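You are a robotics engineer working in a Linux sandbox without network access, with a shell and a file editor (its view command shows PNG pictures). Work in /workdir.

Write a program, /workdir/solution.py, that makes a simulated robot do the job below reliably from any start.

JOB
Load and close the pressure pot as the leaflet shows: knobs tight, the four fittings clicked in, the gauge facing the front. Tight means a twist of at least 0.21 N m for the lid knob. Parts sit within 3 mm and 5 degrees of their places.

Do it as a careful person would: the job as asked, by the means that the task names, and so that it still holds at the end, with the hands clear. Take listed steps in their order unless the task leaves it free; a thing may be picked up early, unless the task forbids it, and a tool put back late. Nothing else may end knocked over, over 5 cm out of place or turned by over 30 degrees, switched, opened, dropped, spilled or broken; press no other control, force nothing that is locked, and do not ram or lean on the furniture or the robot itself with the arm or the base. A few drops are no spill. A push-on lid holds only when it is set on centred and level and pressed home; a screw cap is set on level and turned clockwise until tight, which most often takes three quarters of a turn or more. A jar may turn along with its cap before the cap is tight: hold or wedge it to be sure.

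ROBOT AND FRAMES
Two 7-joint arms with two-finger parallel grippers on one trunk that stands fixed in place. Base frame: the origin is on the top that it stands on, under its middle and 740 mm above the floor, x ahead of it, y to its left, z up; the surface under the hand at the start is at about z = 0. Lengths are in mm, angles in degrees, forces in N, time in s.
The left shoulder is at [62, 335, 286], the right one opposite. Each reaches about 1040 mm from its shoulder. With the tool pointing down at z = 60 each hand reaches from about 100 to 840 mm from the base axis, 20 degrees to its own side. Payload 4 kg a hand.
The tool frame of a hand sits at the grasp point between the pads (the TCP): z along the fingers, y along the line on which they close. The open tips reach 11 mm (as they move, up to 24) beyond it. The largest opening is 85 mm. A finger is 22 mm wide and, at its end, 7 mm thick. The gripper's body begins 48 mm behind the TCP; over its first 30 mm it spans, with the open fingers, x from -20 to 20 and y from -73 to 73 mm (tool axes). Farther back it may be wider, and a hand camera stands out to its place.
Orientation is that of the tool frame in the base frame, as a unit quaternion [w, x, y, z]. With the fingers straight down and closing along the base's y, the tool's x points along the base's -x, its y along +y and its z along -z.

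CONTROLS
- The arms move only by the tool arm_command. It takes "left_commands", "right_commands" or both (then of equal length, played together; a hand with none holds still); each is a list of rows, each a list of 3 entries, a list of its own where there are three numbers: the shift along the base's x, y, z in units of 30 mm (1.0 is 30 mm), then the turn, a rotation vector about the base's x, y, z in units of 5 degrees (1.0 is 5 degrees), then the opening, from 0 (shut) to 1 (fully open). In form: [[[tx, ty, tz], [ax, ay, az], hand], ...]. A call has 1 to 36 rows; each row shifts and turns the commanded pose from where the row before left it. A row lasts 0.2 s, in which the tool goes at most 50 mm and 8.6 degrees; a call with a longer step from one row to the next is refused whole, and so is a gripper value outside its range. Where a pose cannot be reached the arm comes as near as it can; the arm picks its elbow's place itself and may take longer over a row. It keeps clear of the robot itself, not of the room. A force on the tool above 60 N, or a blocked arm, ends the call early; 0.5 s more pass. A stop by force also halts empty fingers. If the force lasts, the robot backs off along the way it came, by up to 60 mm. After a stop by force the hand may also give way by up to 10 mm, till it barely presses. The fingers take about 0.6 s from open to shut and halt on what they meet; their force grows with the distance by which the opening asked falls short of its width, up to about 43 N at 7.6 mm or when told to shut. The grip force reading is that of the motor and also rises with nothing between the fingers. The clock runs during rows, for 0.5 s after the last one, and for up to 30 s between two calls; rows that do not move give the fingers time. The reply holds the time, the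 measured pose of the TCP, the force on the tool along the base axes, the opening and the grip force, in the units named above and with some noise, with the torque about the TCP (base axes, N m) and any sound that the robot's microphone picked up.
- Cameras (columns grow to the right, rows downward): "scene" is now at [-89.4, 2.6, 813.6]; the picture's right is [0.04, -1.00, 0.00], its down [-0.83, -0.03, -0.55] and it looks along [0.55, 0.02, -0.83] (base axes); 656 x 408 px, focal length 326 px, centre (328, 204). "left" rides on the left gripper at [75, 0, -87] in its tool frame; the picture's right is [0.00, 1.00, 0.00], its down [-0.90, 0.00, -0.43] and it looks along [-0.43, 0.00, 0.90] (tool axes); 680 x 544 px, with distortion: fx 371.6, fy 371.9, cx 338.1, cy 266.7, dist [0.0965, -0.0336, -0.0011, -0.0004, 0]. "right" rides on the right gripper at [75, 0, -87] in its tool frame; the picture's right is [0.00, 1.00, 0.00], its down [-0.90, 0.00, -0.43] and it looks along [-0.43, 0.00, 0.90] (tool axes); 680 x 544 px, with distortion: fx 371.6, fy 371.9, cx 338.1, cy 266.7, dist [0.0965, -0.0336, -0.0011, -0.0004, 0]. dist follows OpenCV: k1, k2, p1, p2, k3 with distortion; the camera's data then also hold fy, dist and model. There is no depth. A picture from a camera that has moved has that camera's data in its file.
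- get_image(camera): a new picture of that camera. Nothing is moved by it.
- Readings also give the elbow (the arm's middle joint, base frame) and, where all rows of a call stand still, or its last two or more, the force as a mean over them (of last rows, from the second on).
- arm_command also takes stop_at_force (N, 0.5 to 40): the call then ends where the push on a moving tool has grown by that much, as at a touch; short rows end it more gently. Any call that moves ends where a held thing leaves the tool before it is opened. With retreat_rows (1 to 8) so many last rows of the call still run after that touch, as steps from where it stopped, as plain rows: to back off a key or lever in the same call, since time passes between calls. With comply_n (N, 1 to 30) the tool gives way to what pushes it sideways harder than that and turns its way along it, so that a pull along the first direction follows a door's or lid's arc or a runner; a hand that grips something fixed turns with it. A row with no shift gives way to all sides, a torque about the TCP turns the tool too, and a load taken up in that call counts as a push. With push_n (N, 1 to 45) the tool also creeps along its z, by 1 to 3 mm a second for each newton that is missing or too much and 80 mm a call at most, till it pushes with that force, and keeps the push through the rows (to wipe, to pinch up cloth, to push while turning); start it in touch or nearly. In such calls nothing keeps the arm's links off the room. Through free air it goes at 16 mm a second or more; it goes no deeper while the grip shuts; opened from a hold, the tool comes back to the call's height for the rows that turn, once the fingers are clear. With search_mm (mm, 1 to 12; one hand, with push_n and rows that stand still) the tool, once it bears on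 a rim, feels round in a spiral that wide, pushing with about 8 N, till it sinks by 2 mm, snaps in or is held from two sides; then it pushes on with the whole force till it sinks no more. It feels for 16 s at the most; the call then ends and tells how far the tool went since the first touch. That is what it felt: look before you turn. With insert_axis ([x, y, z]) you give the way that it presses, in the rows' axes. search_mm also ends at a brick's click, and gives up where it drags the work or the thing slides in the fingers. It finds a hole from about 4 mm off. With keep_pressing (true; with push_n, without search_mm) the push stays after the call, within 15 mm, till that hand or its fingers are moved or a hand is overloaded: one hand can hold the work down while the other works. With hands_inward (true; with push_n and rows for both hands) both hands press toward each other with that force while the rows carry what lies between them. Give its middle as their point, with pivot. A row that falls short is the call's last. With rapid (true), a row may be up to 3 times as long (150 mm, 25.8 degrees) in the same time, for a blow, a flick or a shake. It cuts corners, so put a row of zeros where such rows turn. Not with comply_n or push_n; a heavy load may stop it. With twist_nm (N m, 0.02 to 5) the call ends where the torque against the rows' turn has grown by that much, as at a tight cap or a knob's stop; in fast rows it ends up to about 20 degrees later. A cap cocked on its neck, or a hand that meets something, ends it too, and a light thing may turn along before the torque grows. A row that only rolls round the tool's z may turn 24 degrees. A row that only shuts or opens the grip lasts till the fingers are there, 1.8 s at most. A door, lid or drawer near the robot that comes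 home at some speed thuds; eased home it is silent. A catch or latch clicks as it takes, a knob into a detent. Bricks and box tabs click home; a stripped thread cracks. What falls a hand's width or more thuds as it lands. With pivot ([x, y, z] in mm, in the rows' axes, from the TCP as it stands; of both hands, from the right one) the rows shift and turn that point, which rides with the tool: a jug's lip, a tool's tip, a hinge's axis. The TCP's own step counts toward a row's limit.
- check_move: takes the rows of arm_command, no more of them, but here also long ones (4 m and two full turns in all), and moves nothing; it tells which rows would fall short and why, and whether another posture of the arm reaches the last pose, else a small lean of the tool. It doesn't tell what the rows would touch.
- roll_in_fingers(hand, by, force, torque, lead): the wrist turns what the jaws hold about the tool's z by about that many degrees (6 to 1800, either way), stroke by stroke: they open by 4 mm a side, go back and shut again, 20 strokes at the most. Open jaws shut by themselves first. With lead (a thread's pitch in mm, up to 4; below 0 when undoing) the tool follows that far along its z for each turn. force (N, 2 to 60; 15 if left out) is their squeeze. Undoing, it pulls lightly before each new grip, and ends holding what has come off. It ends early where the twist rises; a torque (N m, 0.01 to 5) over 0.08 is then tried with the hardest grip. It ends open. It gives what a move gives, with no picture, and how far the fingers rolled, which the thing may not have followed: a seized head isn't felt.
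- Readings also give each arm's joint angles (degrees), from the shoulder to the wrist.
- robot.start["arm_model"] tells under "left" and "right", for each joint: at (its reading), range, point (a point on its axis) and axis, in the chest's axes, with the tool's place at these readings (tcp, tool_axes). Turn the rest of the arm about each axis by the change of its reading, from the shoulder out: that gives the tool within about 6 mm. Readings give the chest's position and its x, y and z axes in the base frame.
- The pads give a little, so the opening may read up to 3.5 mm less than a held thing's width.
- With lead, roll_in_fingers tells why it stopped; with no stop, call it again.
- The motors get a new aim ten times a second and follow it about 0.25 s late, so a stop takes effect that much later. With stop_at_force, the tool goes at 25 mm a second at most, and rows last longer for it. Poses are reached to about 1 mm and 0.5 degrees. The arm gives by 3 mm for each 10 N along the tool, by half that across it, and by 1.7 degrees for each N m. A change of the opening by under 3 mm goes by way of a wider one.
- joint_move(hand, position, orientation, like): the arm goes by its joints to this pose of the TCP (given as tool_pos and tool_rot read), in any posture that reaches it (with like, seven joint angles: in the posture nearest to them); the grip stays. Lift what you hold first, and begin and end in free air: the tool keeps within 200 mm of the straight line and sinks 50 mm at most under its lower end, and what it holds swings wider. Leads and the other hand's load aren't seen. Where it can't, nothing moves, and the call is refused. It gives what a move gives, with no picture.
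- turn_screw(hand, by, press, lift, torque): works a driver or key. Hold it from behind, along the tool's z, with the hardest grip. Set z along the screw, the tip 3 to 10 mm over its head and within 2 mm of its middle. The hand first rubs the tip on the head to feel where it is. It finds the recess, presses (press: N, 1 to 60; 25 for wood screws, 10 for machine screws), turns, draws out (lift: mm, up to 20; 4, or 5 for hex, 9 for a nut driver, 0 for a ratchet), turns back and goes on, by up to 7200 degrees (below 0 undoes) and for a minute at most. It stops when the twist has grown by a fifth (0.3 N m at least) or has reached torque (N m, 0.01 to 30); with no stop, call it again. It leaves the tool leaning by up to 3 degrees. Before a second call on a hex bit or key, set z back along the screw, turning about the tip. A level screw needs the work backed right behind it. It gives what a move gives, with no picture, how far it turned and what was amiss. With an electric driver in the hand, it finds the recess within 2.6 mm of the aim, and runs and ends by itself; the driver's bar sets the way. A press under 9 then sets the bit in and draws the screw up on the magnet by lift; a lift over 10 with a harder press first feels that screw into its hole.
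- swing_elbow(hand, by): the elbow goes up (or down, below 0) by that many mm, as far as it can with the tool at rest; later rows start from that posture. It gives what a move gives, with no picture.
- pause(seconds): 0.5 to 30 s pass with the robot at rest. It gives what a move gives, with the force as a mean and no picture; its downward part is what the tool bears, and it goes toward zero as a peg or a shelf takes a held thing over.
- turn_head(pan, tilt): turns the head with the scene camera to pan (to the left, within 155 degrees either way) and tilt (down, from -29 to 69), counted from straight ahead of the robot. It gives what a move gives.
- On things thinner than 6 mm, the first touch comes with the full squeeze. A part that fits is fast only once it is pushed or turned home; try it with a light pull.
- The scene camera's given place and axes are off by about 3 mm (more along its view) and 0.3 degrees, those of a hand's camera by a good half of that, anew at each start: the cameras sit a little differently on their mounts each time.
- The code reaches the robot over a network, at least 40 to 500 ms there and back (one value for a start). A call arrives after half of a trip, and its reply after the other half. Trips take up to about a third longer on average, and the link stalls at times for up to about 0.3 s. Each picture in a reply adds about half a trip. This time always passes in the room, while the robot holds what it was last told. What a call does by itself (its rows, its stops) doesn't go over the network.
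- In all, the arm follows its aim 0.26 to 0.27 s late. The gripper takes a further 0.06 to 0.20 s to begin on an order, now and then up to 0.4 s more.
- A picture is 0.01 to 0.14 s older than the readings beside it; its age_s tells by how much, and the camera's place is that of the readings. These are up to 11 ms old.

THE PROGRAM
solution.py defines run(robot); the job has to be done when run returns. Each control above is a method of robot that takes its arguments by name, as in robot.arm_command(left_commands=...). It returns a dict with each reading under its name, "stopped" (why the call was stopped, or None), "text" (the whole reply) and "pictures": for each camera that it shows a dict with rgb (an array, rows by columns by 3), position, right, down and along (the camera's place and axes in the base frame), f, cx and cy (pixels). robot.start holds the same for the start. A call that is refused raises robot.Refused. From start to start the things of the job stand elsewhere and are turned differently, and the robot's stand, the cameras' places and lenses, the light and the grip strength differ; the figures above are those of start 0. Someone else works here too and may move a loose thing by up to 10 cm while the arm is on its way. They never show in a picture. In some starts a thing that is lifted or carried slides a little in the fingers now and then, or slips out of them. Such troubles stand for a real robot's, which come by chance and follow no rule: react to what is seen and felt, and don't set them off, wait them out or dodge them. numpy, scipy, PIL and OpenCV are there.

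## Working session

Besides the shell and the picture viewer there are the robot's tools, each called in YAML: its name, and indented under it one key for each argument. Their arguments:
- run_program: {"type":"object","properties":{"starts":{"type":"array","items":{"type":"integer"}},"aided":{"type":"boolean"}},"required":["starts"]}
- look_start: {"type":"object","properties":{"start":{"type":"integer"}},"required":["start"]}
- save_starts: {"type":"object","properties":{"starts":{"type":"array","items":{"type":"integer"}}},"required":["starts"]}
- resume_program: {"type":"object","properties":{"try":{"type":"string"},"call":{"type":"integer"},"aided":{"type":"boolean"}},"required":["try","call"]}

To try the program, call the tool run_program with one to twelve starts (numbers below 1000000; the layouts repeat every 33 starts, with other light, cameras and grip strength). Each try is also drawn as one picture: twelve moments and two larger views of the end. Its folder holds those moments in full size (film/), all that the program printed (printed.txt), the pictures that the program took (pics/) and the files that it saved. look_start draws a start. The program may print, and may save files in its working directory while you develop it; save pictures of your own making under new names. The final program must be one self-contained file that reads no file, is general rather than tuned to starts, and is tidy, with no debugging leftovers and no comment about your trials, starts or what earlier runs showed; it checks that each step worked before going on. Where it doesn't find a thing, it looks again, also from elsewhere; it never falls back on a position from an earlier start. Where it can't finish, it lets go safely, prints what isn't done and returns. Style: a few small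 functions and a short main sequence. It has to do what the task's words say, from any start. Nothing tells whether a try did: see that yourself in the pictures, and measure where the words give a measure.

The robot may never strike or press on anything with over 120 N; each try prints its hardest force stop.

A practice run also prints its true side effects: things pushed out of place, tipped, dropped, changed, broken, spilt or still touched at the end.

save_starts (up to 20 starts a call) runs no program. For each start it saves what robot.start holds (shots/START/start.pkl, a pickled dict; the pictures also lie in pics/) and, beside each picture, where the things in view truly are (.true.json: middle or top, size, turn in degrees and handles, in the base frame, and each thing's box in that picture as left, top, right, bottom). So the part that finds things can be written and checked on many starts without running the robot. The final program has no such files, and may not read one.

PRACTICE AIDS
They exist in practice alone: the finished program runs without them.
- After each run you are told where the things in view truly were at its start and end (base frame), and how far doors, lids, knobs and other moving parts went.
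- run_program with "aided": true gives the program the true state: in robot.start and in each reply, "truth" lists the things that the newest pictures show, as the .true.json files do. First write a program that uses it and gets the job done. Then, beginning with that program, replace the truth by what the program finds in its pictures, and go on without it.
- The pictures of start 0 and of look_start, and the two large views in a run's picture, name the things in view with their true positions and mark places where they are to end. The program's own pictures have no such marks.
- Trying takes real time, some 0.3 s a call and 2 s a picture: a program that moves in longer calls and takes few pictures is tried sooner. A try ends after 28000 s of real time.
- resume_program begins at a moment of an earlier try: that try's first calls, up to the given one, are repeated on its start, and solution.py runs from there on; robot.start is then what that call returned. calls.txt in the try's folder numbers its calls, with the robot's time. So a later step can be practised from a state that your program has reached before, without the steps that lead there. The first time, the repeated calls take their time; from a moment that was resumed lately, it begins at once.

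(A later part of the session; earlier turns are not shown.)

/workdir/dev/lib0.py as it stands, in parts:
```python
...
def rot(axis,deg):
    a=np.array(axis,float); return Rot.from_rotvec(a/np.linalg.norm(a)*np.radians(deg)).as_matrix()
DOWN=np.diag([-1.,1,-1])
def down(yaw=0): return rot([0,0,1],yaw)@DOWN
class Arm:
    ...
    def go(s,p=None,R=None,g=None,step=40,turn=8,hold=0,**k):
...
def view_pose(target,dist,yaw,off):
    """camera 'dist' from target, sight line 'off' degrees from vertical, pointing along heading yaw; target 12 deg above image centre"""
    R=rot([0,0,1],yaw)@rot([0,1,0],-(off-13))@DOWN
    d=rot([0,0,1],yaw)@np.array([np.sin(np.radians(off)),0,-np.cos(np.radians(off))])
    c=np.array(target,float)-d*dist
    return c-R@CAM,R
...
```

run_program:
  starts: [0]

```text
start 0: the program ran to its end; ended at 141 s after 81 calls; force stops 1, the hardest at 76 N; side effects: none; picture: runs/005_start0/film.png
truly, at the start (base frame, mm): sealant bottle middle [627.0, 276.0, 57.0], turned 41.0 degrees; neck strainer middle [353.0, 336.0, 50.0], turned 161.0 degrees; lid seal middle [281.0, 193.0, 16.0], turned -90.0 degrees; pot lid middle [294.0, -287.0, 31.0], turned 178.0 degrees; lid knob middle [255.0, 85.0, 12.0], turned 12.0 degrees; lid knob middle [333.0, -107.0, 12.0], turned 6.0 degrees; lid knob middle [297.0, -28.0, 12.0], turned -56.0 degrees; dip tube middle [456.0, 200.0, 90.0], turned -58.0 degrees; pressure gauge middle [515.0, -150.0, 34.0], turned 129.0 degrees; safety valve middle [536.0, 44.0, 24.0], turned 148.0 degrees; air regulator middle [565.0, -288.0, 26.0], turned -20.0 degrees; fittings rack middle [485.0, -270.0, 13.0], turned -90.0 degrees; lid rest middle [331.0, -274.0, 6.0], turned -120.0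 degrees; leaflet middle [697.0, -237.0, 133.0], turned -90.0 degrees; strainer rack middle [396.0, 315.0, 43.0], turned -78.0 degrees; tube stand middle [456.0, 200.0, 70.0], turned -58.0 degrees
truly, at the end (base frame, mm): sealant bottle middle [627.0, 276.0, 57.0], turned 41.0 degrees; neck strainer middle [353.0, 336.0, 50.0], turned 161.0 degrees; lid seal middle [281.0, 193.0, 16.0], turned -90.0 degrees; pot lid middle [294.0, -287.0, 31.0], turned 178.0 degrees; lid knob middle [255.0, 85.0, 12.0], turned 12.0 degrees; lid knob middle [333.0, -107.0, 12.0], turned 6.0 degrees; lid knob middle [297.0, -28.0, 12.0], turned -56.0 degrees; dip tube middle [456.0, 200.0, 90.0], turned -58.0 degrees; pressure gauge middle [515.0, -150.0, 34.0], turned 129.0 degrees; safety valve middle [536.0, 44.0, 24.0], turned 148.0 degrees; air regulator middle [565.0, -288.0, 26.0], turned -20.0 degrees; strainer rack middle [396.0, 315.0, 43.0], turned -78.0 degrees; seal rest middle [281.0, 193.0, 6.0], turned -90.0 degrees; tube stand middle [456.0, 200.0, 70.0], turned -58.0 degrees; lid rest middle [331.0, -274.0, 6.0], turned -120.0 degrees; fittings rack middle [485.0, -270.0, 13.0], turned -90.0 degrees
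pot0 [488. -20. 237.] [489. -20. 238.]
pot1 [400. -20. 266.] [400. -20. 265.]
pot2 [435. -55. 264.] [435. -55. 265.]
pot3 [ 432. -117.  234.] [ 435. -159.  214.]
pot4 [433.  10. 246.] [435.  16. 246.]
lid0 [ 347. -286.  127.] [ 348. -287.  128.]
lid1 [ 310. -287.  121.] [ 299. -287.  117.]
lid2 [ 296. -291.  115.] [ 294. -292.  117.]
lid3 [ 356. -286.  122.] [ 356. -287.  123.]
knob0 [298.  26.  48.] [297.  26.  50.]
STOP stopped in row 4 (right hand): the force on the tool passed its limit at 76 N (the readings are from after the stop); the commanded pose is now the measured one
knob1 [293.   3.  57.] [ 333. -102.   78.]
gauge0 [ 527. -127.  118.] [ 524. -125.  117.]
gauge1 [ 500. -161.  118.] [ 501. -162.  119.]
reg0 [ 561. -291.   98.] [ 562. -288.   98.]
reg1 [ 563. -297.   98.] [ 565. -297.   98.]
valve0 [516.  85. 311.] [536.  40.  96.]
valve1 [515.  82. 301.] [536.   3. 101.]
bot0 [680. 275. 179.] [681. 276. 178.]
bot1 [597. 294. 158.] [598. 293. 159.]
tube0 [467. 200. 210.] [469. 200. 209.]
tube1 [510. 200. 179.] [510. 200. 178.]
str0 [460. 264. 303.] [407. 336. 118.]
str1 [455. 264. 325.] [351. 337. 132.]
seal0 [334. 193.  92.] [335. 193.  94.]
seal1 [327. 194. 330.] [281. 211. 109.]
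```

```bash
cd /workdir; ls runs/005_start0; cat > dev/mont.py <<'E'
import sys,pickle,cv2,numpy as np
def mont(ims,cols,out='/workdir/dev/v.png',labels=None):
    h=max(i.shape[0] for i in ims); w=max(i.shape[1] for i in ims)
    rows=(len(ims)+cols-1)//cols
    M=np.zeros((rows*h,cols*w,3),np.uint8)
    for k,i in enumerate(ims):
        i=np.ascontiguousarray(i).copy()
        if labels: cv2.putText(i,str(labels[k]),(3,16),0,0.55,(255,0,255),2)
        M[k//cols*h:k//cols*h+i.shape[0],k%cols*w:k%cols*w+i.shape[1]]=i
    cv2.imwrite(out,M[...,::-1])
E
cd dev; python3 -c "
from mont import *
ns=['pot0','pot1','pot2','pot3','lid0','lid1','lid2','lid3','bot1']
mont([pickle.load(open(f'../runs/005_start0/{n}.pkl','rb'))[0]['rgb'][:440,40:640] for n in ns],3,labels=ns)
"
```

```text
bot0.pkl
bot1.pkl
calls.txt
film
film.png
gauge0.pkl
gauge1.pkl
knob0.pkl
knob1.pkl
lid0.pkl
lid1.pkl
lid2.pkl
lid3.pkl
pics
pot0.pkl
pot1.pkl
pot2.pkl
pot3.pkl
pot4.pkl
printed.txt
reg0.pkl
reg1.pkl
seal0.pkl
seal1.pkl
solution.py
str0.pkl
str1.pkl
tube0.pkl
tube1.pkl
valve0.pkl
valve1.pkl
```

View /workdir/dev/v.png

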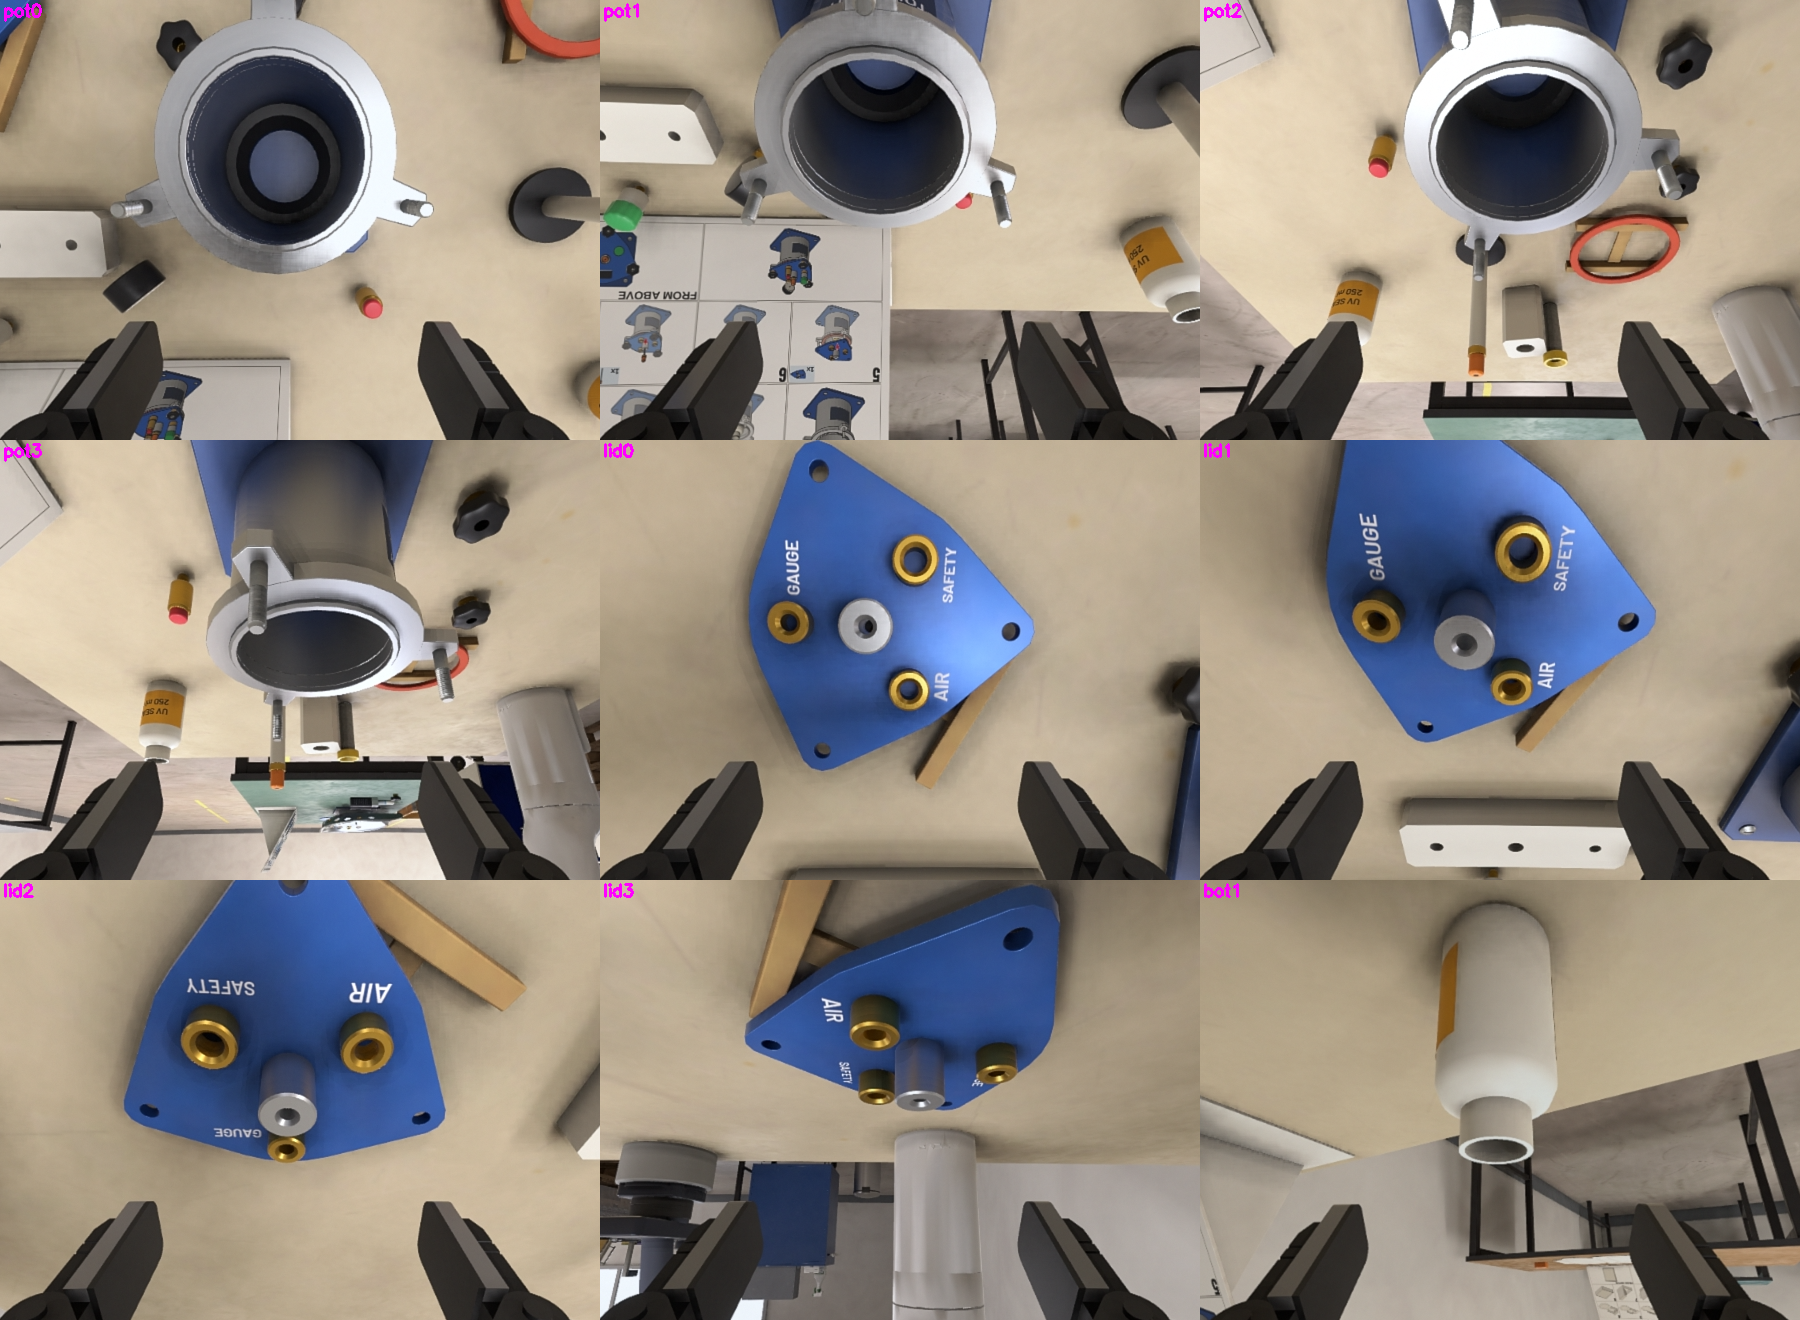

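```bash
cd /workdir/dev; python3 -c "
from mont import *
ns=['knob0','gauge0','gauge1','reg0','reg1','tube0','tube1','bot0','seal0']
ims=[pickle.load(open(f'../runs/005_start0/{n}.pkl','rb'))[0]['rgb'] for n in ns]
ims=[cv2.resize(i[70:310,200:480],None,fx=2,fy=2,interpolation=cv2.INTER_CUBIC) for i in ims[:-1]]+[ims[-1][:480,60:620]]
mont(ims,3,labels=ns)
"
```

```text
(no output)
```

View /workdir/dev/v.png

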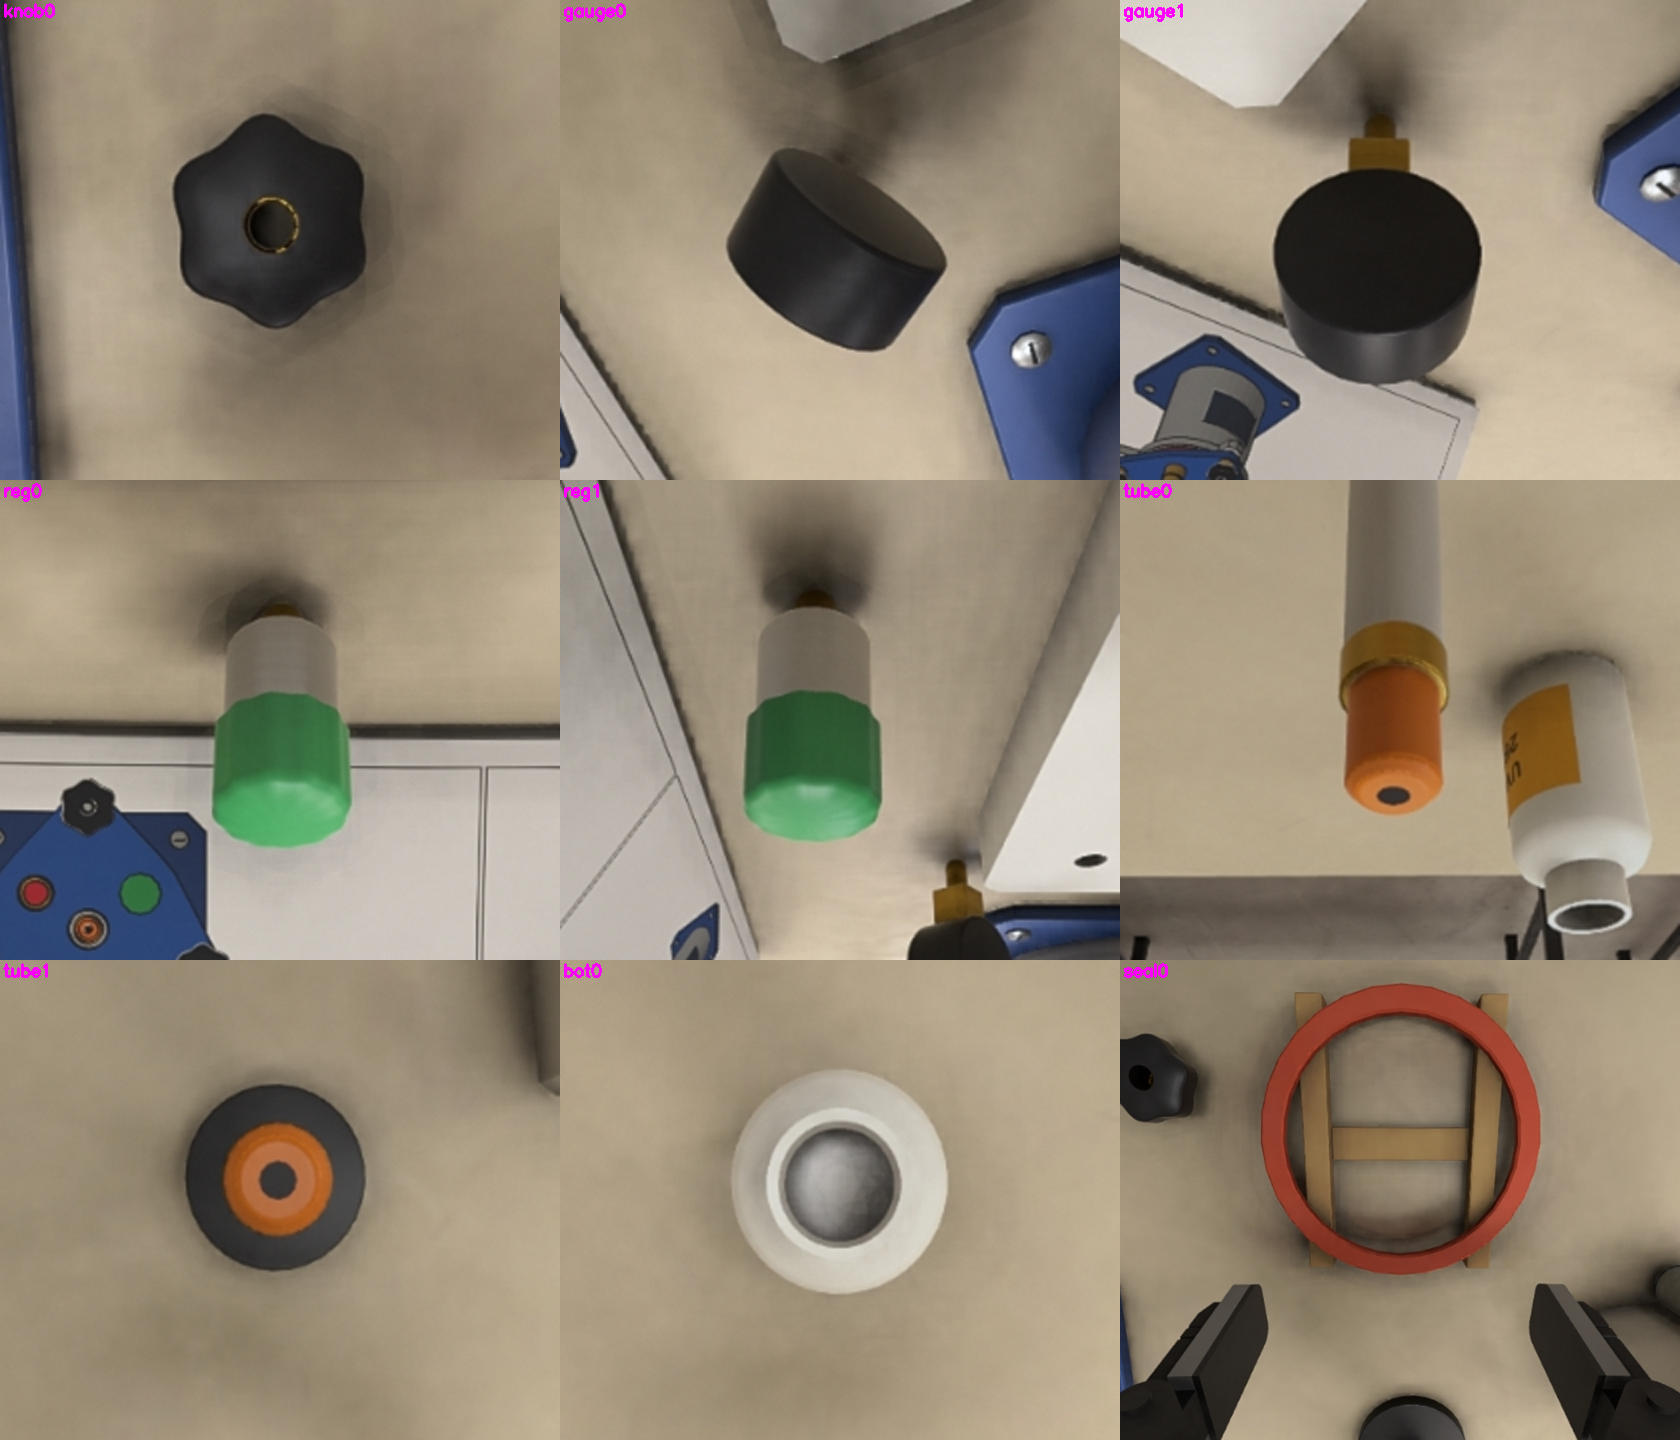

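```bash
cd /workdir
cat dev/lib0.py > solution.py; cat >> solution.py <<'E'
import pickle
def goy(A,p,yaw0,yaw1,tilt=0):
    p0=A.p.copy(); n=int(abs(yaw1-yaw0)//100)+1
    for k in range(1,n+1):
        A.go(p0+(np.array(p)-p0)*k/n, down(yaw0+(yaw1-yaw0)*k/n))
def snap(A,name,other=None):
    pic=A.pic(); pickle.dump((pic,A.p,A.R,other and (other.p,other.R,other.width)),open(name+'.pkl','wb')); print(name,A.p,A.q)
def run(robot):
    L=Arm(robot,'left'); A=Arm(robot,'right')
    pot=np.array([435,-20,140.])
    for H,O,sg in ((A,L,-1),(L,A,1)):
        O.go([330,-sg*480,420],DOWN)
        last=0
        for i,(yaw,h,back) in enumerate([(0,260,-20),(90,230,30),(180,300,0),(270,230,30),(200,215,-40),(0,215,10)]):
            R=down(sg*yaw); p=np.array([435,-20,h])+R[:,0]*back
            goy(H,p,last,sg*yaw); last=sg*yaw; H.go(p,R,hold=1); snap(H,f'cal_{H.side}{i}')
        H.go([400,sg*150,380])
    A.go([330,-400,420]);
    # left hand seen from the right one
    goy(L,[430,200,330],0,0)
    p,R=view_pose([430,200,430],380,20,90)
    goy(A,[400,-150,430],0,-180); goy(A,[400,-150,430],-180,-270)
    A.go([430,-150,470],rot([1,0,0],65)@down(-270)); 
    for yaw in (0,90):
        L.go([430,200,330],down(yaw))
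        for g in (1,0.4,0):
            L.go(g=g,hold=4); snap(A,f'hand_{yaw}_{int(g*10)}',L); snap(L,f'own_{yaw}_{int(g*10)}'); print(L.width)
E
```

```text
(no output)
```

run_program:
  starts: [0]

```text
start 0: the program ran to its end; ended at 114 s after 70 calls; force stops 0; side effects: none; picture: runs/006_start0/film.png
truly, at the start (base frame, mm): sealant bottle middle [627.0, 276.0, 57.0], turned 41.0 degrees; neck strainer middle [353.0, 336.0, 50.0], turned 161.0 degrees; lid seal middle [281.0, 193.0, 16.0], turned -90.0 degrees; pot lid middle [294.0, -287.0, 31.0], turned 178.0 degrees; lid knob middle [255.0, 85.0, 12.0], turned 12.0 degrees; lid knob middle [333.0, -107.0, 12.0], turned 6.0 degrees; lid knob middle [297.0, -28.0, 12.0], turned -56.0 degrees; dip tube middle [456.0, 200.0, 90.0], turned -58.0 degrees; pressure gauge middle [515.0, -150.0, 34.0], turned 129.0 degrees; safety valve middle [536.0, 44.0, 24.0], turned 148.0 degrees; air regulator middle [565.0, -288.0, 26.0], turned -20.0 degrees; fittings rack middle [485.0, -270.0, 13.0], turned -90.0 degrees; lid rest middle [331.0, -274.0, 6.0], turned -120.0 degrees; leaflet middle [697.0, -237.0, 133.0], turned -90.0 degrees; strainer rack middle [396.0, 315.0, 43.0], turned -78.0 degrees; tube stand middle [456.0, 200.0, 70.0], turned -58.0 degrees
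truly, at the end (base frame, mm): sealant bottle middle [627.0, 276.0, 57.0], turned 41.0 degrees; neck strainer middle [353.0, 336.0, 50.0], turned 161.0 degrees; lid seal middle [281.0, 193.0, 16.0], turned -90.0 degrees; pot lid middle [294.0, -287.0, 31.0], turned 178.0 degrees; lid knob middle [255.0, 85.0, 12.0], turned 12.0 degrees; lid knob middle [333.0, -107.0, 12.0], turned 6.0 degrees; lid knob middle [297.0, -28.0, 12.0], turned -56.0 degrees; dip tube middle [456.0, 200.0, 90.0], turned -58.0 degrees; pressure gauge middle [515.0, -150.0, 34.0], turned 129.0 degrees; air regulator middle [565.0, -288.0, 26.0], turned -20.0 degrees; tube stand middle [456.0, 200.0, 70.0], turned -58.0 degrees; strainer rack middle [396.0, 315.0, 43.0], turned -78.0 degrees; seal rest middle [281.0, 193.0, 6.0], turned -90.0 degrees
cal_right0 [455.2 -20.2 259.9] [13.0, 35.2, -44.8, 76.5, 24.6, 78.0, 122.5]
cal_right1 [434.8   9.5 229.4] [28.6, 32.0, -22.4, 80.2, 12.4, 69.9, 37.9]
cal_right2 [434.9 -20.  300.1] [37.8, 25.2, -2.4, 75.3, 0.9, 79.8, -39.8]
cal_right3 [434.5 -50.  230.8] [48.4, 25.4, 17.2, 89.0, -7.7, 66.7, -119.4]
cal_right4 [397.4  -5.3 215.2] [43.9, 26.1, 0.1, 90.2, 0.1, 63.5, -64.0]
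cal_right5 [424.3 -19.5 215.1] [11.6, 36.2, -48.4, 86.3, 27.9, 70.4, 116.0]
cal_left0 [442.2  36.9 277.9] [175.2, -50.5, 91.2, 81.5, 50.8, 94.3, 101.7]
cal_left1 [443.2  34.8 278. ] [175.3, -50.9, 90.8, 81.4, 51.2, 94.3, 98.6]
cal_left2 [446.6  32.5 281. ] [175.5, -50.3, 91.3, 80.8, 51.1, 93.9, 85.8]
cal_left3 [446.1  28.3 271.6] [175.5, -49.7, 93.7, 81.9, 49.8, 91.0, 108.6]
cal_left4 [440.1  24.4 265.8] [175.1, -49.0, 94.7, 83.7, 48.7, 88.3, 124.4]
cal_left5 [441.7  22.  262.2] [175.3, -49.4, 94.3, 84.4, 50.0, 87.8, 99.6]
hand_0_10 [ 431.  -150.7  469.8] [-153.8, -19.9, -119.2, 95.0, -70.6, 115.6, -58.1]
own_0_10 [430.4 199.1 329.5] [146.2, -45.1, 76.7, 91.0, 44.4, 98.7, 113.3]
85.3
hand_0_4 [ 431.  -150.7  469.8] [-153.8, -19.9, -119.2, 95.0, -70.6, 115.6, -58.1]
own_0_4 [430.4 199.1 329.5] [146.2, -45.1, 76.7, 91.0, 44.4, 98.7, 113.3]
33.7
hand_0_0 [ 431.  -150.7  469.8] [-153.8, -19.9, -119.2, 95.0, -70.6, 115.6, -58.1]
own_0_0 [430.4 199.1 329.5] [146.2, -45.1, 76.7, 91.0, 44.4, 98.7, 113.3]
0.0
hand_90_10 [ 431.  -150.7  469.8] [-153.8, -19.9, -119.2, 95.0, -70.6, 115.6, -58.1]
own_90_10 [430.1 200.6 328. ] [143.7, -26.9, 99.6, 91.1, 26.5, 84.8, 44.6]
84.7
hand_90_4 [ 431.  -150.7  469.8] [-153.8, -19.9, -119.2, 95.0, -70.6, 115.6, -58.1]
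own_90_4 [430.1 200.6 328. ] [143.7, -26.9, 99.6, 91.1, 26.5, 84.8, 44.6]
33.9
hand_90_0 [ 431.  -150.7  469.8] [-153.8, -19.9, -119.2, 95.0, -70.6, 115.6, -58.1]
own_90_0 [430.1 200.6 328. ] [143.7, -26.9, 99.6, 91.1, 26.5, 84.8, 44.6]
0.0
```

```bash
cd /workdir/dev; cat > cam.py <<'E'
import numpy as np, cv2, pickle
from scipy.spatial.transform import Rotation as Rot
def project(pic,P):
    R=np.array([pic['right'],pic['down'],pic['along']]); c=(np.atleast_2d(P)-pic['position'])@R.T
    x,y=c[:,0]/c[:,2],c[:,1]/c[:,2]; k1,k2,p1,p2,_=pic.get('dist',np.zeros(5)); r=x*x+y*y; s=1+k1*r+k2*r*r
    return np.c_[pic['f']*(x*s+2*p1*x*y+p2*(r+2*x*x))+pic['cx'], pic.get('fy',pic['f'])*(y*s+p1*(r+2*y*y)+2*p2*x*y)+pic['cy']]
E
python3 -c "
from mont import *; from cam import *
ims=[]
for n in ['hand_0_10','hand_0_0','hand_90_10','hand_90_4','hand_90_0']:
    pic,p,R,(op,oR,w)=pickle.load(open(f'../runs/006_start0/{n}.pkl','rb'))
    im=cv2.resize(pic['rgb'],None,fx=2,fy=2,interpolation=cv2.INTER_CUBIC)
    ax=0 if '_0_' in n else 1
    for a in range(-100,101,20):
        for z in range(-240,41,20):
            v=np.zeros(3); v[ax]=a; v[2]=z
            u=project(pic,op+oR@v)[0]*2+.5
            cv2.circle(im,(int(u[0]),int(u[1])),3 if a==0 or z%100==0 else 1,(255,0,0) if (a,z)!=(0,0) else (0,255,0),-1)
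    c=project(pic,op)[0]*2
    print(c)
    x=int(c[0]); y=int(c[1])
    ims.append(im[::-1,::-1][max(0,1088-y-600):1088-y+80,1360-x-260:1360-x+260])
mont(ims,3)
"
```

```text
[675.06860917 351.0522701 ]
[675.06860917 351.0522701 ]
[675.55536103 349.16720148]
[675.57314279 349.16720566]
[675.55536103 349.16720148]
```

View /workdir/dev/v.png

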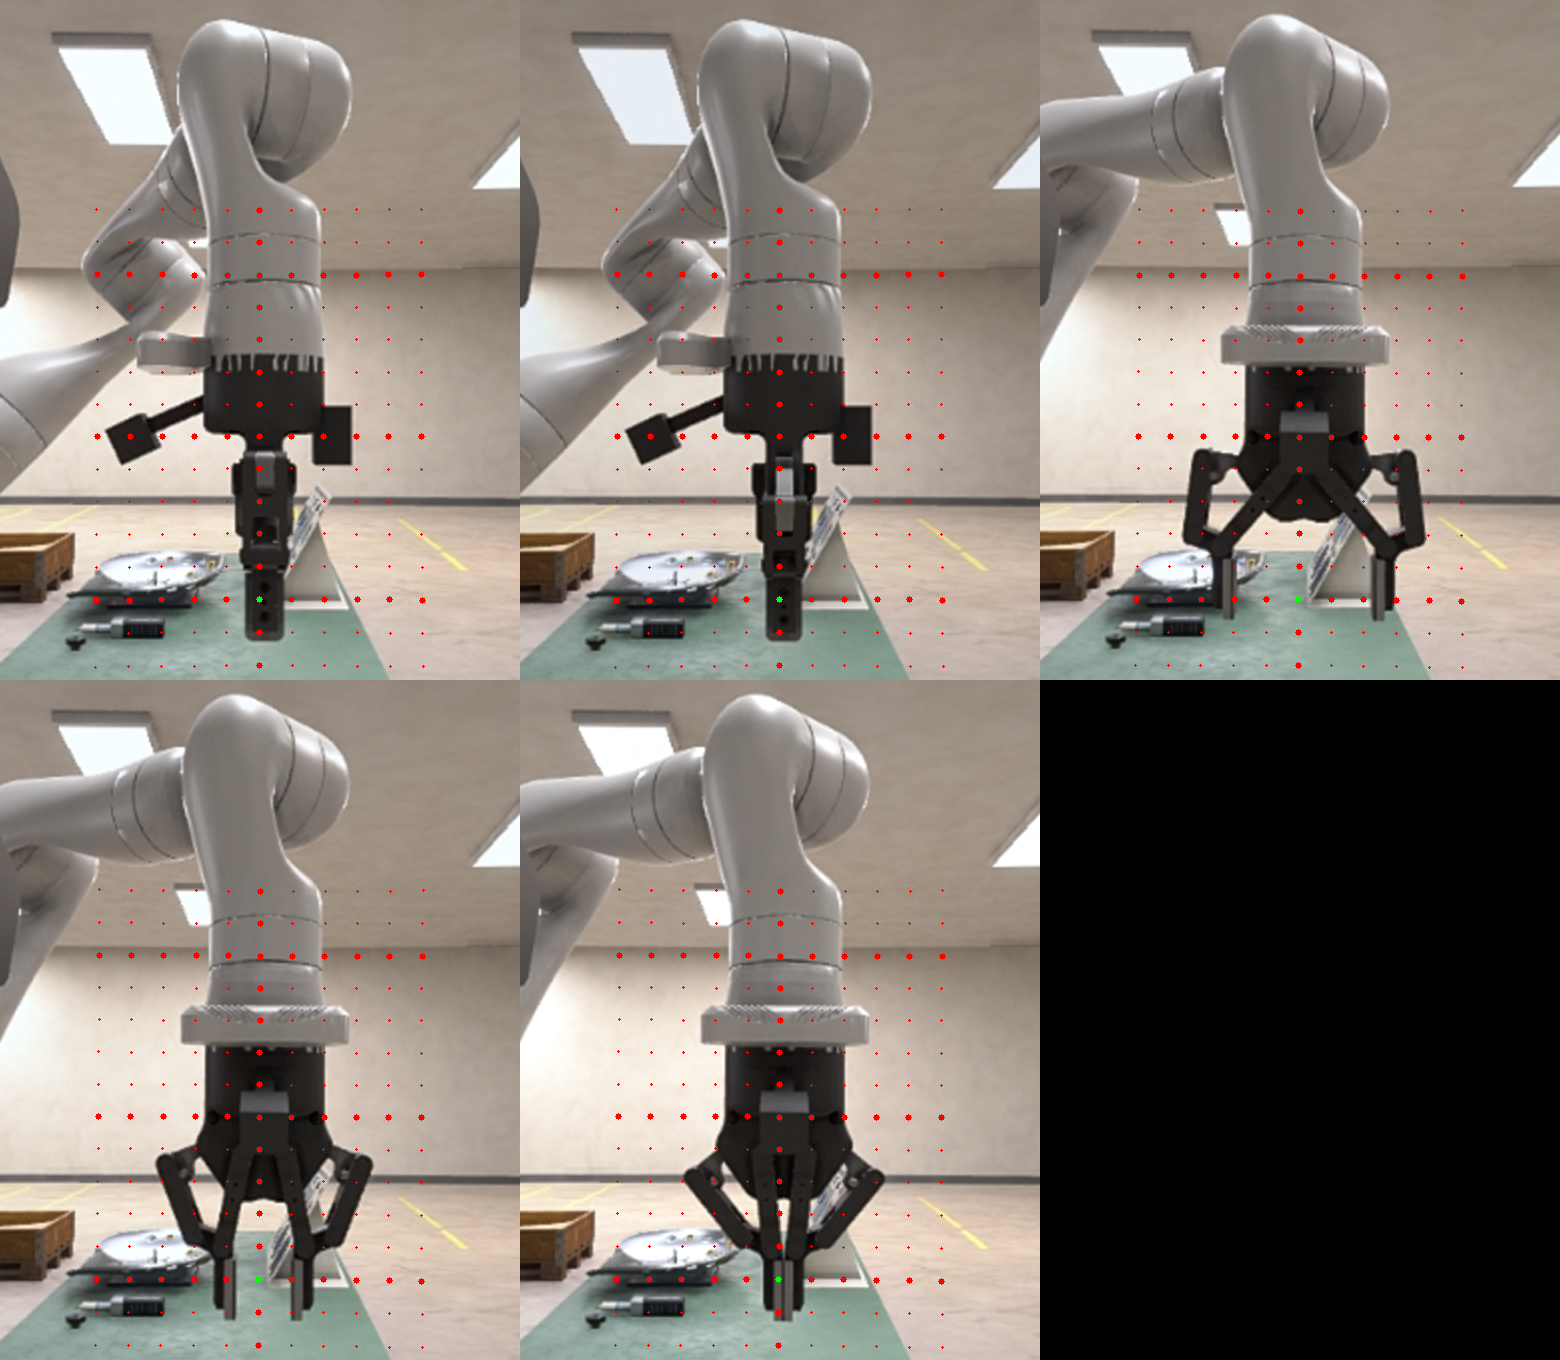

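```bash
cd /workdir/dev
cat > tri.py <<'E'
from cam import *
def load(n,run='005_start0'): return pickle.load(open(f'/workdir/runs/{run}/{n}.pkl','rb'))[0]
def ray(pic,uv):
    K=np.array([[pic['f'],0,pic['cx']],[0,pic['fy'],pic['cy']],[0,0,1]])
    x=cv2.undistortPoints(np.array([[uv]],float),K,pic['dist'])[0,0]
    d=np.array([pic['right'],pic['down'],pic['along']]).T@np.r_[x,1]
    return pic['position'],d/np.linalg.norm(d)
def tri(*obs):
    A=0;b=0
    for n,uv in obs:
        c,d=ray(load(n),uv); M=np.eye(3)-np.outer(d,d); A=A+M; b=b+M@c
    return np.linalg.solve(A,b).round(1)
def onz(n,uv,z):
    c,d=ray(load(n),uv); return (c+d*(z-c[2])/d[2]).round(1)
E
python3 -c "
from tri import *
print(tri(('pot0',(158,210)),('pot1',(190,218)),('pot2',(300,38)),('pot3',(297,188))))
print(tri(('pot0',(465,210)),('pot1',(445,220)),('pot2',(318,272)),('pot3',(317,297))))
print(tri(('pot2',(513,192)),('pot3',(487,257))))
o=lambda x,y,c,r:(x-600*c+40,y-440*r)
for nm,a,b,c in [('hF',(1010,631),(1628,621),None),('hR',(818,470),None,(149,1110)),('hL',(823,750),(1425,726),(421,1118)),('air',(908,690),(1511,688),(367,1049)),('saf',(914,560),(1522,551),(209,1043)),('gau',(788,622),(1376,621),(286,1149)),('boss',(865,626),(1464,644),(287,1116))]:
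    obs=[]
    if a: obs.append(('lid0',o(*a,1,1)))
    if b: obs.append(('lid1',o(*b,2,1)))
    if c: obs.append(('lid2',o(*c,0,2)))
    print(nm,tri(*obs))
from mont import *
mont([cv2.resize(load('pot3')['rgb'][60:300,220:540],None,fx=3,fy=3,interpolation=cv2.INTER_CUBIC),cv2.resize(load('pot0')['rgb'][60:300,150:470],None,fx=3,fy=3,interpolation=cv2.INTER_CUBIC)],2)
"
```

```text
[ 447.3 -104.4  159.8]
[448.1  39.9 157.7]
[345.4 -30.2 158.5]
hF [ 296.9 -225.4   18.9]
hR [ 217.1 -326.3   15.6]
hL [ 364.5 -331.6   18.3]
air [ 327.1 -281.    29.8]
saf [ 260.8 -278.1   28.9]
gau [ 290.9 -342.9   30.8]
boss [ 292.7 -302.1   47.9]
```

View /workdir/dev/v.png

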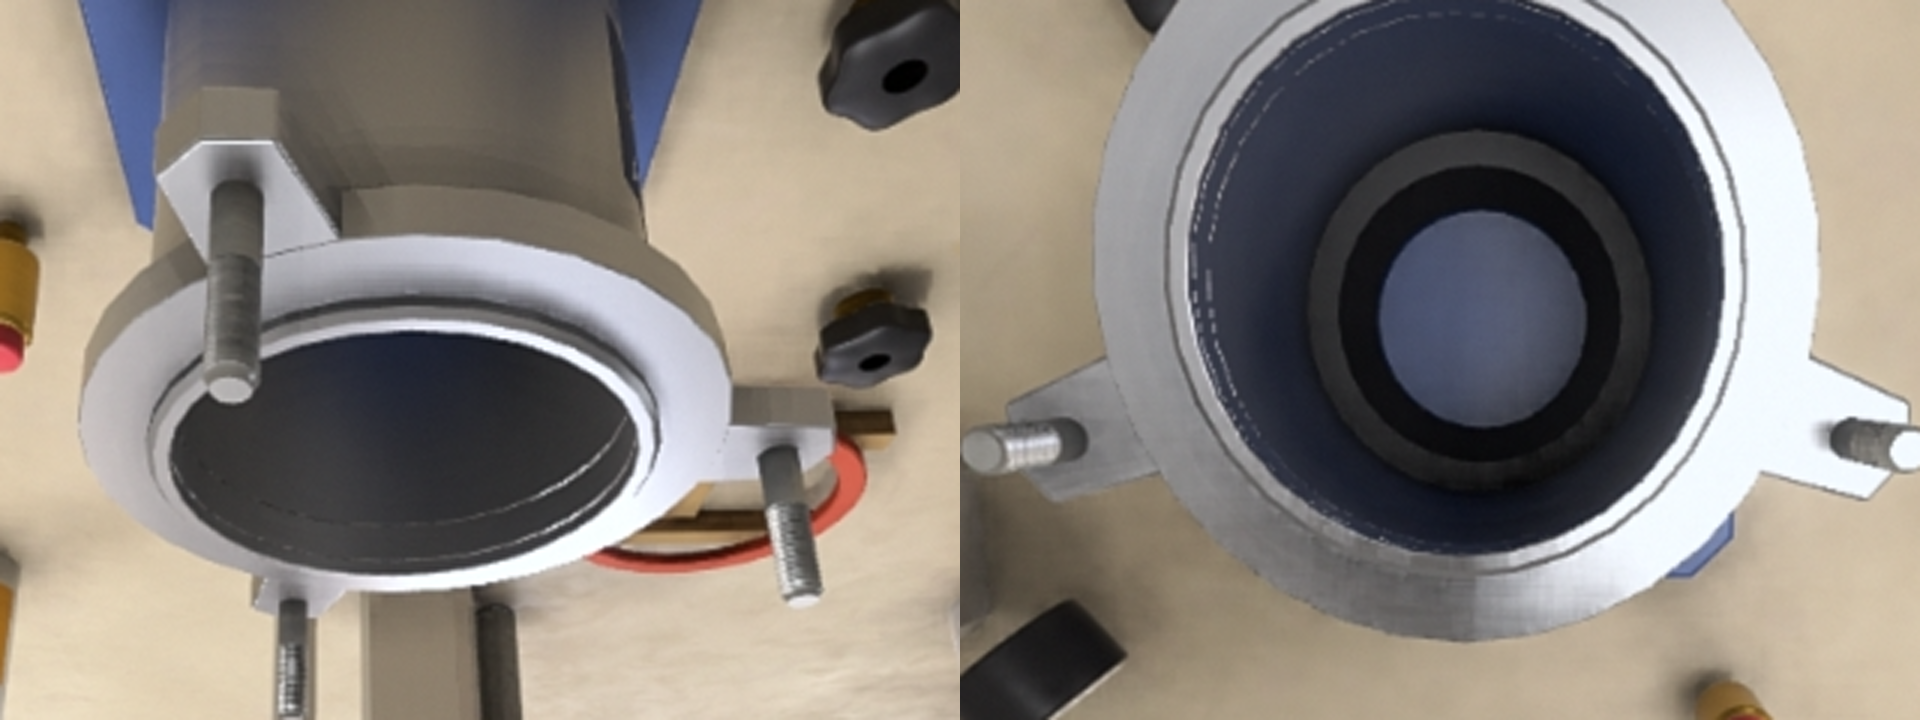

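```bash
cd /workdir/dev; cat > gfit.py <<'E'
"""dev: fit geometry parameters + camera mount to pictures"""
import numpy as np, cv2, pickle
from scipy.spatial.transform import Rotation as Rot
from scipy.ndimage import map_coordinates
from scipy.optimize import least_squares
from mont import mont
def rz(d): return Rot.from_euler('z',d,degrees=True).as_matrix()
def lathe(colour,profile,at=(0,0),n=48):
    a=np.arange(n)*2*np.pi/n
    return colour,np.vstack([np.c_[at[0]+r*np.cos(a),at[1]+r*np.sin(a),np.full(n,z)] for z,r in profile])
def prism(colour,poly,z0,z1): return colour,np.array([(x,y,z) for z in (z0,z1) for x,y in poly],float)
class View:
    def __init__(s,pic):
        s.K=np.array([[pic['f'],0,pic['cx']],[0,pic.get('fy',pic['f']),pic['cy']],[0,0,1]])
        h,w=pic['rgb'].shape[:2]
        m=cv2.initUndistortRectifyMap(s.K,np.array(pic.get('dist',np.zeros(5))),None,s.K,(w,h),cv2.CV_32FC1)
        s.rgb=cv2.remap(pic['rgb'],*m,cv2.INTER_CUBIC); s.im=s.rgb.astype(np.float32)
        s.R0=Rot.from_matrix(np.array([pic['right'],pic['down'],pic['along']])).as_matrix(); s.c0=np.array(pic['position'],float); s.fix(np.zeros(6))
    def fix(s,e):
        s.R=Rot.from_rotvec(e[3:6],degrees=True).as_matrix()@s.R0; s.c=s.c0+e[:3]@s.R0; s.fs=1+(e[6] if len(e)>6 else 0)/100
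    def project(s,P):
        c=(P-s.c)@s.R.T; c=c[:,:2]/c[:,2:]*s.fs
        return c*np.diag(s.K)[:2]+s.K[:2,2]
def outline(solids,view,step=4,skip=()):
    h,w=view.rgb.shape[:2]; label=np.zeros((h,w),np.uint8); out=[]; off=0
    for k,(col,P) in enumerate(solids,1):
        uv=view.project(P); I=cv2.convexHull(uv.astype(np.float32),returnPoints=False)[:,0]; J=np.roll(I,-1)
        cv2.fillConvexPoly(label,np.round(uv[I]*16).astype(np.int32),k,cv2.LINE_8,4)
        d=uv[J]-uv[I]; ln=np.hypot(*d.T)+1e-9; cum=np.r_[0,np.cumsum(ln)]; s=np.arange(0,cum[-1],step); e=np.searchsorted(cum,s,'right')-1
        lam=(s-cum[e])/ln[e]; n=np.c_[d[e,1],-d[e,0]]/ln[e,None]
        out.append(np.c_[I[e]+off,J[e]+off,lam,n,uv[I[e]]+d[e]*lam[:,None],np.full(len(e),k)]); off+=len(P)
    E=np.vstack(out); E=E[(E[:,5]>12)&(E[:,5]<w-12)&(E[:,6]>12)&(E[:,6]<h-12)]
    at=lambda o:label[tuple(np.round(E[:,5:7]+o*E[:,3:5]).astype(int).T[::-1])]
    cols=np.array(['']+[c for c,_ in solids]); k=E[:,7].astype(int)
    return E[(at(-1.2)==k)&(at(2)<k)&(cols[at(2)]!=cols[k])&~np.isin(cols[k],skip)]
def measure(view,uv,n,L):
    s=np.arange(-L-1,L+1.01,.5); pts=uv[:,None]+s[None,:,None]*n[:,None]; t=n[:,::-1]*[1,-1]
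    pr=sum(cv2.remap(view.im,(pts[...,0]+o*t[:,:1]).astype(np.float32),(pts[...,1]+o*t[:,1:]).astype(np.float32),cv2.INTER_CUBIC) for o in (-1,0,1))/3
    g=np.linalg.norm(pr[:,2:]-pr[:,:-2],axis=2); s=s[1:-1]
    peak=(g[:,1:-1]>=g[:,2:])&(g[:,1:-1]>=g[:,:-2])
    i=np.argmax(peak*np.sqrt(g[:,1:-1])*np.exp(-(s[1:-1]/L)**2),1)+1; r=np.arange(len(g))
    a,b,c=g[r,i-1],g[r,i],g[r,i+1]
    return s[i]+.5*np.clip(.5*(a-c)/(a-2*b+c-1e-6),-.5,.5),b*peak[r,i-1]
def gfit(build,par,free,views,mount=None,free_mount=(),Ls=(8,5,3,2,2),skip=(),per_view=False):
    """build(par)->solids in world, painter order"""
    par=dict(par); mount=np.zeros(7) if mount is None else np.array(mount,float); free_mount=list(free_mount)
    B=(lambda p,i:build(p,i)) if per_view else (lambda p,i:build(p))
    for L in Ls:
        obs=[]
        for i,v in enumerate(views):
            v.fix(mount); S=B(par,i); E=outline(S,v,skip=skip); P=np.vstack([p for _,p in S]); I,J=E[:,0].astype(int),E[:,1].astype(int)
            uv=v.project(P[I]+(P[J]-P[I])*E[:,2:3]); o,g=measure(v,uv,E[:,3:5],L); k=g>10
            obs.append((I[k],J[k],E[k,2:3],E[k,3:5],(uv+o[:,None]*E[:,3:5])[k]))
        x0=np.r_[[par[k] for k in free],mount[free_mount]]
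        def res(x):
            p=dict(par); p.update(zip(free,x)); m=mount.copy(); m[free_mount]=x[len(free):]; r=[]
            for i,(v,(I,J,lam,n,t)) in enumerate(zip(views,obs)):
                P=np.vstack([q for _,q in B(p,i)])
                v.fix(m); r.append(((v.project(P[I]+(P[J]-P[I])*lam)-t)*n).sum(1))
            return np.concatenate(r+[(x-x0)*.05])
        o=least_squares(res,x0,loss='cauchy',f_scale=L/5); par.update(zip(free,o.x)); mount[free_mount]=o.x[len(free):]
    print({k:round(float(par[k]),2) for k in free},'mount',mount.round(2),'med res',np.median(abs(o.fun)).round(2),len(o.fun))
    for v in views: v.fix(mount)
    return par,mount
def draw(solids,v,size=500,pad=14):
    E=outline(solids,v,2); lo=E[:,5:7].min(0)-pad; hi=E[:,5:7].max(0)+pad; z=size/max(hi-lo)
    im=cv2.warpAffine(v.rgb,np.array([[z,0,-lo[0]*z],[0,z,-lo[1]*z]]),(size,size),flags=cv2.INTER_CUBIC)
    for u in (E[:,5:7]-lo)*z: cv2.circle(im,tuple(np.round(u*8).astype(int)),6,(255,0,255),-1,cv2.LINE_AA,3)
    return im
def load(n,run='005_start0'): return View(pickle.load(open(f'/workdir/runs/{run}/{n}.pkl','rb'))[0])
def place(S,R,t): return [(c,P@R.T+t) for c,P in S]
E
cat > fitpot.py <<'E'
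from gfit import *
def pot(p):
    S=[prism('blue',[(sx*a,sy*b) for sx in(-1,1) for sy in (-1,1) for a,b in((p['bw'],p['bw']-8),(p['bw']-8,p['bw']))],0,8), lathe('x',[(8,52),(112,52)])]
    S.append(lathe('grey',[(p['zf']-p['tf'],p['rf']),(p['zf'],p['rf'])]))
    st=[(p['rs']*np.cos(np.radians(a)),p['rs']*np.sin(np.radians(a))) for a in (180,p['a'],-p['a'])]
    for a in (180,p['a'],-p['a']):
        c,P=prism('grey',[(60,-p['l0']),(60,p['l0']),(p['l1'],p['l2']),(p['l1'],-p['l2'])],p['zg']-12,p['zg']); S.append((c,P@rz(a).T))
    S+=[lathe('lip',[(p['zf'],p['rl']),(p['zl'],p['rl'])]),lathe('dark',[(p['zl'],p['ri'])])]
    S+=[lathe('stud',[(p['zg'],p['r']),(p['zs']-1,p['r']),(p['zs'],p['r']-1)],a) for a in st]
    return place(S,rz(p['yaw']),[p['x'],p['y'],0])
par=dict(x=422,y=-31,yaw=0,bw=75,zf=122,tf=10,rf=68,rs=77,a=70,l0=14,l1=88,l2=7,zg=122,rl=52,zl=125,ri=48,r=4,zs=160)
V=[load(f'pot{i}') for i in range(5)]+[load(f'cal_right{i}','006_start0') for i in range(6)]
if __name__=='__main__':
    par,m=gfit(pot,par,['x','y','zf','rf','zl','ri','zs','bw'],V,None,[0,1],skip=['x','lip'],Ls=(12,8,5))
    par,m=gfit(pot,par,list(par),V,m,range(6),skip=['x'])
    par,m2=gfit(pot,par,list(par),V,m,range(7),skip=['x'],Ls=(2,2))
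    for v in V: v.fix(m)
    mont([draw(pot(par),V[i],600) for i in (1,3,7)],3)
E
python3 fitpot.py
```

```text
{'x': 419.7, 'y': -30.46, 'zf': 127.4, 'rf': 64.98, 'zl': 131.07, 'ri': 47.48, 'zs': 159.67, 'bw': 73.88} mount [ 2.82 -0.14  0.    0.    0.    0.    0.  ] med res 0.43 4854
{'x': 419.7, 'y': -30.64, 'yaw': 0.11, 'bw': 74.48, 'zf': 127.72, 'tf': 10.12, 'rf': 65.6, 'rs': 77.91, 'a': 69.96, 'l0': 11.07, 'l1': 86.65, 'l2': 9.11, 'zg': 127.86, 'rl': 52.08, 'zl': 131.4, 'ri': 47.91, 'r': 3.89, 'zs': 160.68} mount [ 2.03  0.5  -2.11 -0.03 -0.23  0.17  0.  ] med res 0.26 6247
{'x': 419.7, 'y': -30.64, 'yaw': 0.11, 'bw': 74.51, 'zf': 127.72, 'tf': 10.11, 'rf': 65.61, 'rs': 77.92, 'a': 69.96, 'l0': 11.08, 'l1': 86.63, 'l2': 9.11, 'zg': 127.84, 'rl': 52.09, 'zl': 131.41, 'ri': 47.92, 'r': 3.89, 'zs': 160.67} mount [ 2.03  0.49 -2.   -0.02 -0.23  0.17 -0.07] med res 0.25 6248
```

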